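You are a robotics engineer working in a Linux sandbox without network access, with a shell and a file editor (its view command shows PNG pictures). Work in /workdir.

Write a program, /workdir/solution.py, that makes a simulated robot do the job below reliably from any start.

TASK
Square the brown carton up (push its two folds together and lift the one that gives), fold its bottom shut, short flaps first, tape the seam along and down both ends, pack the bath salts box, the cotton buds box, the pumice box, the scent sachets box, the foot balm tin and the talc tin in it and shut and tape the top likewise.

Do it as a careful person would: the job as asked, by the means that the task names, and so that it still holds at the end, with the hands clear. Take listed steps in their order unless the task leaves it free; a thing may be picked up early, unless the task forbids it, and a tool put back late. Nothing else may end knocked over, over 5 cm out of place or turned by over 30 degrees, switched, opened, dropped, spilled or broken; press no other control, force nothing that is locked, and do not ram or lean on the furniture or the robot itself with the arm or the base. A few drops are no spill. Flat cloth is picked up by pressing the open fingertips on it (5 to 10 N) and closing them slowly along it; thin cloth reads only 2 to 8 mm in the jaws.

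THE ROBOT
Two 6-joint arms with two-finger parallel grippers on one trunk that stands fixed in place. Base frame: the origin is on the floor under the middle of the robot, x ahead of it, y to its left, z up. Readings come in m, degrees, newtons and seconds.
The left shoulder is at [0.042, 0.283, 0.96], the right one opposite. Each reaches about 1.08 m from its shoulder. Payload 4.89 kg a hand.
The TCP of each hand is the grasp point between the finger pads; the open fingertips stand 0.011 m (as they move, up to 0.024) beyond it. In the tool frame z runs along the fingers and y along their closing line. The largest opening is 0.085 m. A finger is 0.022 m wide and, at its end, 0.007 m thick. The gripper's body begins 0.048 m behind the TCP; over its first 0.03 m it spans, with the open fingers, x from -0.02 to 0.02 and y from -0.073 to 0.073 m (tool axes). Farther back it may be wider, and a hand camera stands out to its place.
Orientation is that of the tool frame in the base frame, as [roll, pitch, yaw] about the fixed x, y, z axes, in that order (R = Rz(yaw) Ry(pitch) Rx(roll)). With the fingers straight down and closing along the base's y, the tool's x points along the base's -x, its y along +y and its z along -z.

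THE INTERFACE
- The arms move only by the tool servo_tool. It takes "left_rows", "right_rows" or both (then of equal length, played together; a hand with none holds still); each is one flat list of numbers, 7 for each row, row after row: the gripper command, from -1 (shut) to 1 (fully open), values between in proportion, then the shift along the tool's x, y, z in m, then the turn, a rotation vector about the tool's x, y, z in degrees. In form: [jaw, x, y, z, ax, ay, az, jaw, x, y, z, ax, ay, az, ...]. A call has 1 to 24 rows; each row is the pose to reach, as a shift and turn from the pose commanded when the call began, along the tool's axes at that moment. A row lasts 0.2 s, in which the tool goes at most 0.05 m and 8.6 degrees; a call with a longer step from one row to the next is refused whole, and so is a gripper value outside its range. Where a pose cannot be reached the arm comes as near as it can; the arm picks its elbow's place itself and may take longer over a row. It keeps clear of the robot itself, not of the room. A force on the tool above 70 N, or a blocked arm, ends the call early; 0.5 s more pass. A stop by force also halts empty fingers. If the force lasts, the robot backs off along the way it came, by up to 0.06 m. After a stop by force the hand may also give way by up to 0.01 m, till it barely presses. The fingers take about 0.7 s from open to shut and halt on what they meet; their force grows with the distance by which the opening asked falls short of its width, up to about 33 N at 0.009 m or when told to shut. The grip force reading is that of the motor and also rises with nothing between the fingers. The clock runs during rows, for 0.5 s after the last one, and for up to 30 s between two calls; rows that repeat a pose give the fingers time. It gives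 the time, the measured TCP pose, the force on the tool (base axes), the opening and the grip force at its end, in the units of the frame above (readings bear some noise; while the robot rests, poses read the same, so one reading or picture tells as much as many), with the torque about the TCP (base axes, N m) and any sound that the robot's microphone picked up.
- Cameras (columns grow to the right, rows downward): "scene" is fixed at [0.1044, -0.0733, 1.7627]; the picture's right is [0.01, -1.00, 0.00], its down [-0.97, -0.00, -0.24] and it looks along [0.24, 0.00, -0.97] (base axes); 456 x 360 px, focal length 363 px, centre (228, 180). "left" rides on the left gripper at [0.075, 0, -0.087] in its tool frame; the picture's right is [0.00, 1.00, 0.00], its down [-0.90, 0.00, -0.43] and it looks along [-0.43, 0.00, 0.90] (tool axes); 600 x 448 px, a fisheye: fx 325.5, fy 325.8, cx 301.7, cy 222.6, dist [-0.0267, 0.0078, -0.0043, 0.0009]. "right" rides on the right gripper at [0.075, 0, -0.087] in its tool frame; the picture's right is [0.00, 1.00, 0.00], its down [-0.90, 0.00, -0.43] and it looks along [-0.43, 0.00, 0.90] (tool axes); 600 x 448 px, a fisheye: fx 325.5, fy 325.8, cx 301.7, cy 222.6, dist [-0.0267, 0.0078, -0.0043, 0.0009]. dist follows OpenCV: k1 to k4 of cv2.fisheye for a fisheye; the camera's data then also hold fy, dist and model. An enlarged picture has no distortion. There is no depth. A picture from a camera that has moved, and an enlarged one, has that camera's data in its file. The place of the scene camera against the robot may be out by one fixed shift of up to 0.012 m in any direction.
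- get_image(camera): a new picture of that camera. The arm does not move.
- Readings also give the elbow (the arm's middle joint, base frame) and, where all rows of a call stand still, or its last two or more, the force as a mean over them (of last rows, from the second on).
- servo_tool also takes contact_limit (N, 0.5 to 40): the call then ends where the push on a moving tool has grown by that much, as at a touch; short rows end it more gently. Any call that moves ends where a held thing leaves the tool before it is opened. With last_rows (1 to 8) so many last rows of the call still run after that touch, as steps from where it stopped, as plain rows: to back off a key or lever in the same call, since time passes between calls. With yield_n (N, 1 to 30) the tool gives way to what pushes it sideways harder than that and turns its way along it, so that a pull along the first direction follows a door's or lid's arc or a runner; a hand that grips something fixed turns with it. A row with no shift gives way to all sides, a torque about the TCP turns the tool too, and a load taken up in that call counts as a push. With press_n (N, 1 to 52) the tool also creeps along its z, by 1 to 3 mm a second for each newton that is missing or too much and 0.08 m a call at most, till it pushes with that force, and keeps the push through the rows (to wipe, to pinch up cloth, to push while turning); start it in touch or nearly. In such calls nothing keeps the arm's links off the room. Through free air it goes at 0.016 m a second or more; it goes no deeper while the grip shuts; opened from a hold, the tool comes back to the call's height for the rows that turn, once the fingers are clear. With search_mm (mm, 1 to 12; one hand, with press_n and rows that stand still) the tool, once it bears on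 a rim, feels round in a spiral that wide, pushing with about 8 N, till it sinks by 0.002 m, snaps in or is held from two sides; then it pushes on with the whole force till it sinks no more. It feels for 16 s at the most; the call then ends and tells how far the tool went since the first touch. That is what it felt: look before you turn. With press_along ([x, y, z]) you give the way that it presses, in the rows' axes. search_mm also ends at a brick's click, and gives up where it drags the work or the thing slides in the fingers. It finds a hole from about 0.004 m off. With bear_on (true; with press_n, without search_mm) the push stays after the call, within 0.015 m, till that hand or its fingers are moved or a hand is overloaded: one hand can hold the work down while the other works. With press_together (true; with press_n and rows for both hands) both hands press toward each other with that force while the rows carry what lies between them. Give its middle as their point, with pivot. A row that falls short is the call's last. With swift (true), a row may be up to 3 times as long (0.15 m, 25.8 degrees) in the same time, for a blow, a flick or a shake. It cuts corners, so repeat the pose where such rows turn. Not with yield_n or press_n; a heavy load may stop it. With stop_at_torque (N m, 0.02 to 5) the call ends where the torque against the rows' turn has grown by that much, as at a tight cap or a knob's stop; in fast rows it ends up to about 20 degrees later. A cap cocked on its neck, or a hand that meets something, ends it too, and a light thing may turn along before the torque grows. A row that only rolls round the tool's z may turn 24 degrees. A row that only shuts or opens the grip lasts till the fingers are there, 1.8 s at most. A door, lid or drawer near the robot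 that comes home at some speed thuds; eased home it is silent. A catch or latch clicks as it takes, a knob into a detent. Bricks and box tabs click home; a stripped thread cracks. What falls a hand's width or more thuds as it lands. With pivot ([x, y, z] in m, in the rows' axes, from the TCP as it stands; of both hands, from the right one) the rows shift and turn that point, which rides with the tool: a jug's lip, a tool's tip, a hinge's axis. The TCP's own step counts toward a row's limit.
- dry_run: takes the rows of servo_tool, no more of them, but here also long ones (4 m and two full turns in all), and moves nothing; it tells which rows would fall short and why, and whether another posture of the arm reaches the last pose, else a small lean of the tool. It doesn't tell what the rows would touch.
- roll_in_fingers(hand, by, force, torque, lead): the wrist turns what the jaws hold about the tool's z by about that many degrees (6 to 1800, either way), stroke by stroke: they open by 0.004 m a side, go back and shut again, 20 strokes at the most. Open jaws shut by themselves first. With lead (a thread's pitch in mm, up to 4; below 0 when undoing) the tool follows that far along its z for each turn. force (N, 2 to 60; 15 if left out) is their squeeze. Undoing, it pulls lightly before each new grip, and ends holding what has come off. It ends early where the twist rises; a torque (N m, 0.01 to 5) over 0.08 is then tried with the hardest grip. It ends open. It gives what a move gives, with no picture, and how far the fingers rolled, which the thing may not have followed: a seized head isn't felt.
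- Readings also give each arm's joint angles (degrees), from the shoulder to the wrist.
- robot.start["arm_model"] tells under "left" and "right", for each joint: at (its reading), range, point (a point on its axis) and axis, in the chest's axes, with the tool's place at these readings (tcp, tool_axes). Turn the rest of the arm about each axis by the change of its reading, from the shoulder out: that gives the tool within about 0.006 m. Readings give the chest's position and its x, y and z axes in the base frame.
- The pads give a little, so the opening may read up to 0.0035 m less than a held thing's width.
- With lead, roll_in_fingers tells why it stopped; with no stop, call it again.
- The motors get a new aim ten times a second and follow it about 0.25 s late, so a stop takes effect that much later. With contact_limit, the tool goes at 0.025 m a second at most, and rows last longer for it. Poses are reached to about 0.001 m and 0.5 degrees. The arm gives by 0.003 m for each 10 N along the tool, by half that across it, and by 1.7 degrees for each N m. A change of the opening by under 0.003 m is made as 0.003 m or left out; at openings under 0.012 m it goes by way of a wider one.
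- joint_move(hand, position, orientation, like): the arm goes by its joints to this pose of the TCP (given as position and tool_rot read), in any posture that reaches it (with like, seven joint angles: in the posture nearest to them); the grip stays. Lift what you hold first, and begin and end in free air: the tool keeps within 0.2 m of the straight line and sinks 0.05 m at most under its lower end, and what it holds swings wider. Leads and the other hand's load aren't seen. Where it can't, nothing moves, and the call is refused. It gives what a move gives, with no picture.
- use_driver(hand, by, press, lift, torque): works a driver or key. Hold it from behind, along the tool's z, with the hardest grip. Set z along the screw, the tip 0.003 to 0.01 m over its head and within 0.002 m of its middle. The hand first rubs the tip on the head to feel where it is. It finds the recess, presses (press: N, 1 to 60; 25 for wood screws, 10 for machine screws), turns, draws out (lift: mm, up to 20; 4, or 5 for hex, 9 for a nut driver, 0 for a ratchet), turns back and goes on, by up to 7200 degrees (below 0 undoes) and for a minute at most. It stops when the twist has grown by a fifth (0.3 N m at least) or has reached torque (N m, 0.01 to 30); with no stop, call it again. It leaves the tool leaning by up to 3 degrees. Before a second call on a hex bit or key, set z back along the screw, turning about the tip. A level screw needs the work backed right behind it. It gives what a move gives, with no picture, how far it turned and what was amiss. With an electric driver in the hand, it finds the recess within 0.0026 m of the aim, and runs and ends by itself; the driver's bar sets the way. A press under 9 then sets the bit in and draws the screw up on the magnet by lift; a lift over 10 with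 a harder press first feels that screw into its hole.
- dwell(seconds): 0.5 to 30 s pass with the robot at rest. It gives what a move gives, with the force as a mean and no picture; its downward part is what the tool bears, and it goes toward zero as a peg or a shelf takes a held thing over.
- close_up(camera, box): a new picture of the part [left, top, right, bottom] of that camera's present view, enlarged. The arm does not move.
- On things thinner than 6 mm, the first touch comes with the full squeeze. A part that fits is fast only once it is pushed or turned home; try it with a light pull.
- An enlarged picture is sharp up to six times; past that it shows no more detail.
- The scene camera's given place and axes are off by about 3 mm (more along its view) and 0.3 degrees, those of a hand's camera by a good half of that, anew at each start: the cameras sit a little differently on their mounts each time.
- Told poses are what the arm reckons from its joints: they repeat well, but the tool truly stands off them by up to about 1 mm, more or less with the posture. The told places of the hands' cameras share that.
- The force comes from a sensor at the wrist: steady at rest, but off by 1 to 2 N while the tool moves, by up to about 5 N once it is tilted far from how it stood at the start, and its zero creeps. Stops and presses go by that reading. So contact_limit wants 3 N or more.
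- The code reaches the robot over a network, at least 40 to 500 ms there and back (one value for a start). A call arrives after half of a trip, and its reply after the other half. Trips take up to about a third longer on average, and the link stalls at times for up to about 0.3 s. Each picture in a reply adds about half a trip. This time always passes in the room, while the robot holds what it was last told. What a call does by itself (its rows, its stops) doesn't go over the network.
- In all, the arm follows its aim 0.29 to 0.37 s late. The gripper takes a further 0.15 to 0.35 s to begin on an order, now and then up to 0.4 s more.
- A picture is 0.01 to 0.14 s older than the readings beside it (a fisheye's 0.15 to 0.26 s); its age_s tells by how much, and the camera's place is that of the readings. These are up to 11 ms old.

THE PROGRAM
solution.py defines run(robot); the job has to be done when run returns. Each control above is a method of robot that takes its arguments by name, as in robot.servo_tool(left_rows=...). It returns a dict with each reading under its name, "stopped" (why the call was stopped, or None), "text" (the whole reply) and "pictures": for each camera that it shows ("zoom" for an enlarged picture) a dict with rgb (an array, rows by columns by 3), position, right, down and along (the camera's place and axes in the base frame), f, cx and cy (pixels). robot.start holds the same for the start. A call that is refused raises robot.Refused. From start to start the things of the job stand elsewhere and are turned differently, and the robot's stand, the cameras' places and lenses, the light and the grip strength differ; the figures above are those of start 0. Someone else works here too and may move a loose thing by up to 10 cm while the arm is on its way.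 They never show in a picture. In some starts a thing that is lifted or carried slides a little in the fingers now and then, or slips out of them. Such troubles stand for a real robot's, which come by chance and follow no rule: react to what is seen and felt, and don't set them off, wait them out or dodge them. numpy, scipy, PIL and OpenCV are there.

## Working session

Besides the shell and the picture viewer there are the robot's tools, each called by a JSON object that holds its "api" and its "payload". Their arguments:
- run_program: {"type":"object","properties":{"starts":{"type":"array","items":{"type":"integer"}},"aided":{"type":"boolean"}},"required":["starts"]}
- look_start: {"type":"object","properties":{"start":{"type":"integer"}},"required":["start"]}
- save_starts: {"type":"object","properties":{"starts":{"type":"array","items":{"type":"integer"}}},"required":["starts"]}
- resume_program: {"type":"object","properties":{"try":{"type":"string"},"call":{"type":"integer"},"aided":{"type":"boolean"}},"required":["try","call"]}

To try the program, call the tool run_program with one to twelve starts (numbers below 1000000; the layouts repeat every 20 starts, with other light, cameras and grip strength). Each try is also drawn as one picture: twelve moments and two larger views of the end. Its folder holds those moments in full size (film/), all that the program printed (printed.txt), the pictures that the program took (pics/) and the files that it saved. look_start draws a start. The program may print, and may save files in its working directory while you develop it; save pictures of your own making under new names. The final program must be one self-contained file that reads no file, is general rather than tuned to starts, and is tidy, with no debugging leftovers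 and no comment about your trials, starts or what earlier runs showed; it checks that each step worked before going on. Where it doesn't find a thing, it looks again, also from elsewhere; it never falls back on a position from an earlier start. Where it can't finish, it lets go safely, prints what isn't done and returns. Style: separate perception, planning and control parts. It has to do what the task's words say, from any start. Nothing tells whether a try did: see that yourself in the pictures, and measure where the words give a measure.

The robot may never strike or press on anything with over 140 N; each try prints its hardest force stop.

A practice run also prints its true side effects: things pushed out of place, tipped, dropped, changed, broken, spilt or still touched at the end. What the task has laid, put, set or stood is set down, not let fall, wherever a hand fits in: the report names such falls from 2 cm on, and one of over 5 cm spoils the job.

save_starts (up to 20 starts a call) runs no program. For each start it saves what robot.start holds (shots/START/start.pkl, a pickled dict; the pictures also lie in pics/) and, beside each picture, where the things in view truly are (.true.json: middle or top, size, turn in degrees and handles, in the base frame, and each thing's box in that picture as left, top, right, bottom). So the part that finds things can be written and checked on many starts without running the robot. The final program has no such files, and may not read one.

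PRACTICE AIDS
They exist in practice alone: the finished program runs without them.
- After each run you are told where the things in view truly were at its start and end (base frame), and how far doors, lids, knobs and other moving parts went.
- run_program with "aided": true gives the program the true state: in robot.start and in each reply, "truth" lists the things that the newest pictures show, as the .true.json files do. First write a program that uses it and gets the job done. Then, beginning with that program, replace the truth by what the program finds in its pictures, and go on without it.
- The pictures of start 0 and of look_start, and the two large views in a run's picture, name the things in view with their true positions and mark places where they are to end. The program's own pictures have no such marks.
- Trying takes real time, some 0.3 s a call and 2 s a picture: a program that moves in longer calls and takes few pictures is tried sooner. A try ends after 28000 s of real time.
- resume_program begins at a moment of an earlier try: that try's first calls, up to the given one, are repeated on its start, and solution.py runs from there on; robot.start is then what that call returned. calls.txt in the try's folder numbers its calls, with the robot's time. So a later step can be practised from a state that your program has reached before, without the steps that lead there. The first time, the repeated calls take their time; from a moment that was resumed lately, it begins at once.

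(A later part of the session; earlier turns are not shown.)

```bash
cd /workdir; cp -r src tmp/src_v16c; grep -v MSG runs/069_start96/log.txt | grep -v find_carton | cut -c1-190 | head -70
```

```text
159 423 search sup 0.41 merit 0.12 up 1.00 tape gun [508.   91.2] 16.8 err [ -90.  -198.8] -34.2 (0.9s)
159 423 === STEP 6
164 436 near sup 0.00 tape gun [552.3 522.9] -2.0 err [-45.7 232.9] -53.0
164 436 search sup 0.58 merit 0.17 up 1.00 tape gun [564.4 193.3] -117.0 err [-33.6 -96.7] 12.0 (1.0s)
170 447 near sup 0.00 tape gun [552.3 522.9] -2.0 err [-45.7 232.9] -53.0
170 447 search sup 0.84 merit 1.31 up 0.00 tape gun [596.3 292.9] 53.1 err [-1.7  2.9] 2.1 (1.6s)
175 461 near sup 0.00 tape gun [552.3 522.9] -2.0 err [-45.7 232.9] -53.0
175 461 search sup 0.74 merit 0.72 up 0.00 tape gun [597.2 290.5] 52.9 err [-0.8  0.5] 1.9 (1.2s)
175 461 plan_carry None (0.1s)
177 488 set_right/tip_over l z897 e0.7 F[-0.1  0.3  0. ] T[-0.4 -0.3  0.1] o59.2 g0
178 491 set_right/tip_over l z897 e0.6 F[ 0.5 -0.2  0.4] T[-0.9 -0.8 -0.5] o34.0 g36
179 499 set_right/tip_over l z869 e0.4 F[ 0.2 -0.5 -4.3] T[-3.1 -0.4  0.7] o34.0 g36
180 501 set_right/tip_over l z868 e0.7 F[ 0.2 -1.4 -1.4] T[ 0.9  0.6 -0.1] o46.7 g0
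181 504 set_right/tip_over l z922 e0.4 F[ 0.9 -0.1 -0.3] T[0.1 1.2 1.4] o46.5 g0
185 512 near sup 0.00 tape gun [597.2 290.5] 52.9 err [-23.8  57.5] -31.1
185 512 search sup 0.78 merit 2.50 up 1.00 tape gun [623.  235.3] 83.3 err [2.  2.3] -0.7 (1.3s)
189 519 near sup 0.87 tape gun [625.2 234.4] 83.6 err [4.2 1.4] -0.4
189 519 search sup 0.87 merit 2.59 up 1.00 tape gun [625.2 234.4] 83.6 err [4.2 1.4] -0.4 (1.3s)
189 519 plan_carry 29 [464.1  74.3] -90 roll -180 [[0, 38, 1, 1], [0, 38, 1, 1]] (1.1s)
191 532 ight/make_gun_room/make_way/carry/come_beside l z883 e0.4 F[ 1.7 -1.3 -0.6] T[ 0.5  2.3 -1.6] o55.3 g0 r z882 e0.5 F[-1.8  1.4 -1.2] T[-0.5 -2.4 -1.9] o55.3 g0
194 532 SETBACK <run_path>.Setback: the carton has moved ['<lambda>', 'set_right', 'make_gun_room', 'make_way', 'carry', 'come_beside', 'confirm_carton']
203 548 near sup 0.94 bath salts box [ 659.8 -175.6] 90.0 err [-0.2 -0.6] -0.0
203 548 near sup 0.76 cotton buds box [683.5 -77.2] 106.5 err [-1.5 -0.2] -0.5
203 548 near sup 0.94 pumice box [ 560.  -174.3] 90.7 err [-0.   0.7] 0.7
203 548 near sup 0.79 scent sachets box [588.3 -64. ] -7.9 err [0.3 1. ] -0.9
203 548 near sup 0.97 foot balm tin [ 459.  -215.7] 3.4 err [0.  0.3] -86.6
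203 548 near sup 0.93 talc tin [506.5 -83.2] 2.1 err [ 0.5 -0.2] 68.1
207 559 near sup 0.92 tape gun [620.6 234.2] 83.4 err [-0.4  1.2] -0.6
207 559 search sup 0.93 merit 2.51 up 1.00 tape gun [620.6 234.2] 83.4 err [-0.4  1.2] -0.6 (1.4s)
207 559 plan_carry None (0.6s)
210 572 set_right/drag l z832 e0.0 F[-0.4  0.4  0.3] T[-0.7 -0.7  0.1] o51.2 g0
211 574 set_right/drag l z823 e0.0 F[ 0.1  0.4 -0.3] T[-0.7  0.   0.2] o51.2 g0
212 577 set_right/drag bear z823 F[-1.5  1.9 14.4] T[-0.3  0.9  0.1]
213 582 set_right/drag l z823 e2.1 F[-0.6 -5.  13.3] T[-0.7  0.4  0.4] o51.2 g4
214 586 set_right/drag/back_off l z856 e7.3 F[-0.2  0.  -1.3] T[ 0.  -0.3  0.1] o56.5 g0
219 598 near sup 0.65 tape gun [636.7 341.2] 83.5 err [2.7 1.2] -0.5
219 598 search sup 0.66 merit 1.59 up 1.00 tape gun [636.7 341.2] 83.6 err [2.7 1.2] -0.4 (1.3s)
221 603 near sup 0.91 tape gun [632.9 335.6] 83.6 err [-1.1 -4.4] -0.4
222 605 set_right/take_gun l z807 e0.6 F[-0.4  0.3 -0.2] T[-0.4 -0.6  0.2] o55.3 g0
223 608 set_right/take_gun l z777 e0.3 F[ 0.5  0.2 -0.6] T[-0.3  0.6  0.1] o55.3 g0
224 610 set_right/take_gun/grip l z777 e0.4 F[ 0.6  0.7 -0.8] T[-1.7 -0.2  0.4] o22.0 g35
225 610 gauge du -0.0 dw -0.0 true du 5.3 dw 0.9
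226 615 set_right/take_gun l z832 e0.7 F[-1.9  3.4 -2.8] T[-3.6 -2.6 -4.8] o22.0 g36
227 617 set_right/take_gun l z902 e0.6 F[-1.5  3.4 -4.7] T[-4.9 -2.  -4.1] o22.0 g36
228 617 gauge du -0.5 dw 2.7 true du 5.5 dw -3.9
232 637 set_right/empty_hands/put_gun_down l z837 e0.4 F[ 2.3 -0.8 -4. ] T[-0.3  4.2 -2.9] o22.0 g36
233 641 set_right/empty_hands/put_gun_down l z785 e1.3 F[-0.4 -0.5 -2.2] T[-1.6 -1.3 -0.5] o22.0 g36
234 643 set_right/empty_hands/put_gun_down/put_down l z781 e0.0 F[ 0.8  0.2 -3. ] T[-0.8  1.6 -0.1] o22.0 g36
235 645 empty_hands/put_gun_down/put_down/let_go/grip l z781 e0.1 F[-0.1  0.4 -0.6] T[-0.7  0.   0.3] o55.5 g0
236 646 set_right/empty_hands/put_gun_down/put_down l z851 e1.1 F[ 0.1  0.6 -1.2] T[-1.   0.1  0.2] o55.5 g0
241 659 near sup 0.63 tape gun [558.2 522.5] -2.9 err [ 0.2 -0.5] -0.9
241 659 search sup 0.64 merit 1.57 up 1.00 tape gun [558.2 522.5] -3.0 err [ 0.2 -0.5] -1.0 (1.3s)
246 672 near sup 0.64 tape gun [559.9 522.5] -2.9 err [ 1.9 -0.5] -0.9
246 672 search sup 0.64 merit 1.39 up 1.00 tape gun [559.9 522.5] -2.9 err [ 1.9 -0.5] -0.9 (1.4s)
246 672 === STEP 7
246 672 halted
```

View /workdir/runs/069_start96/film.png

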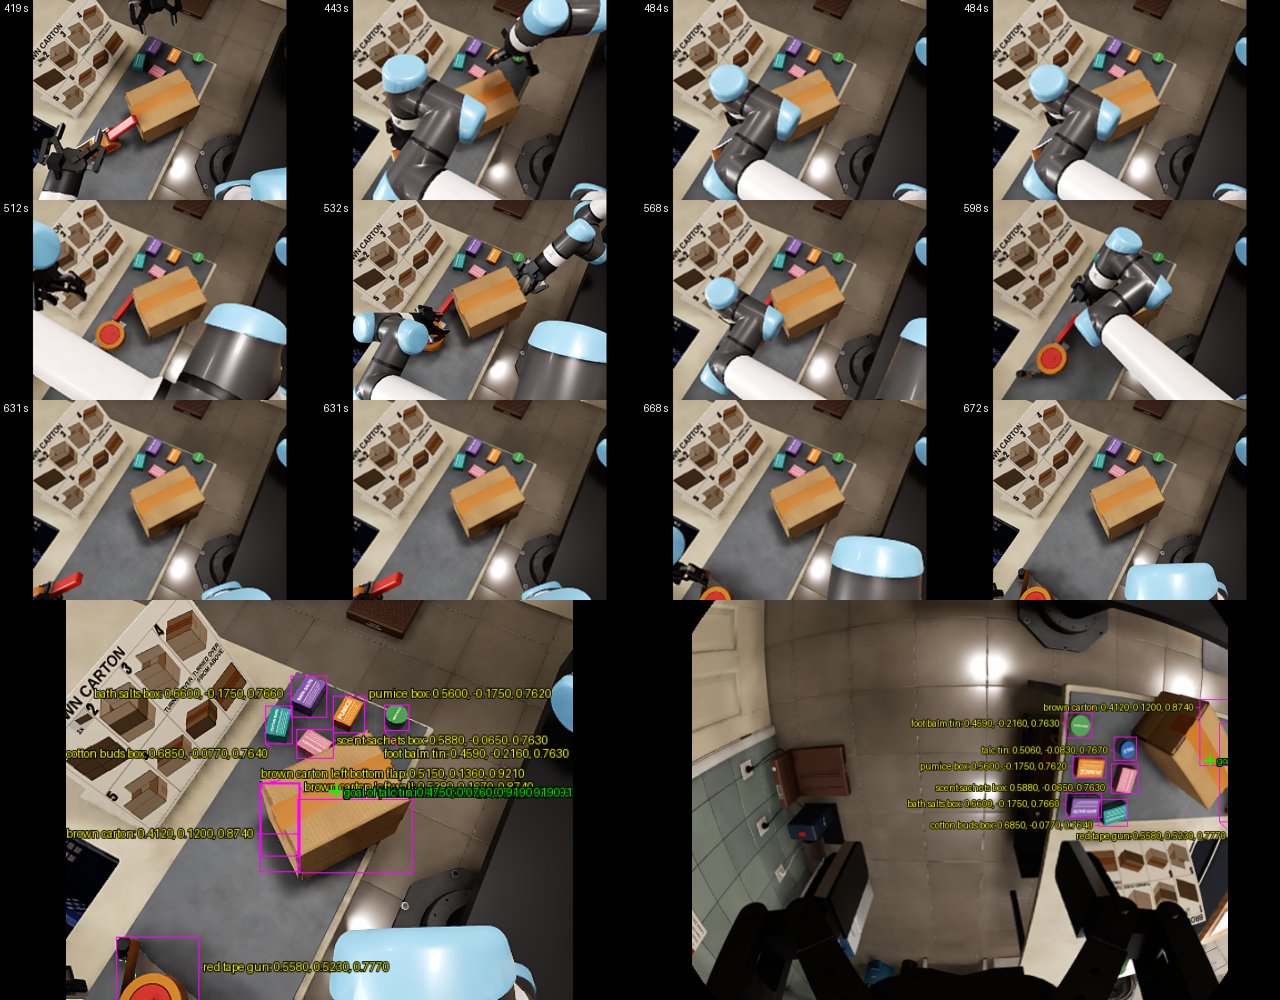

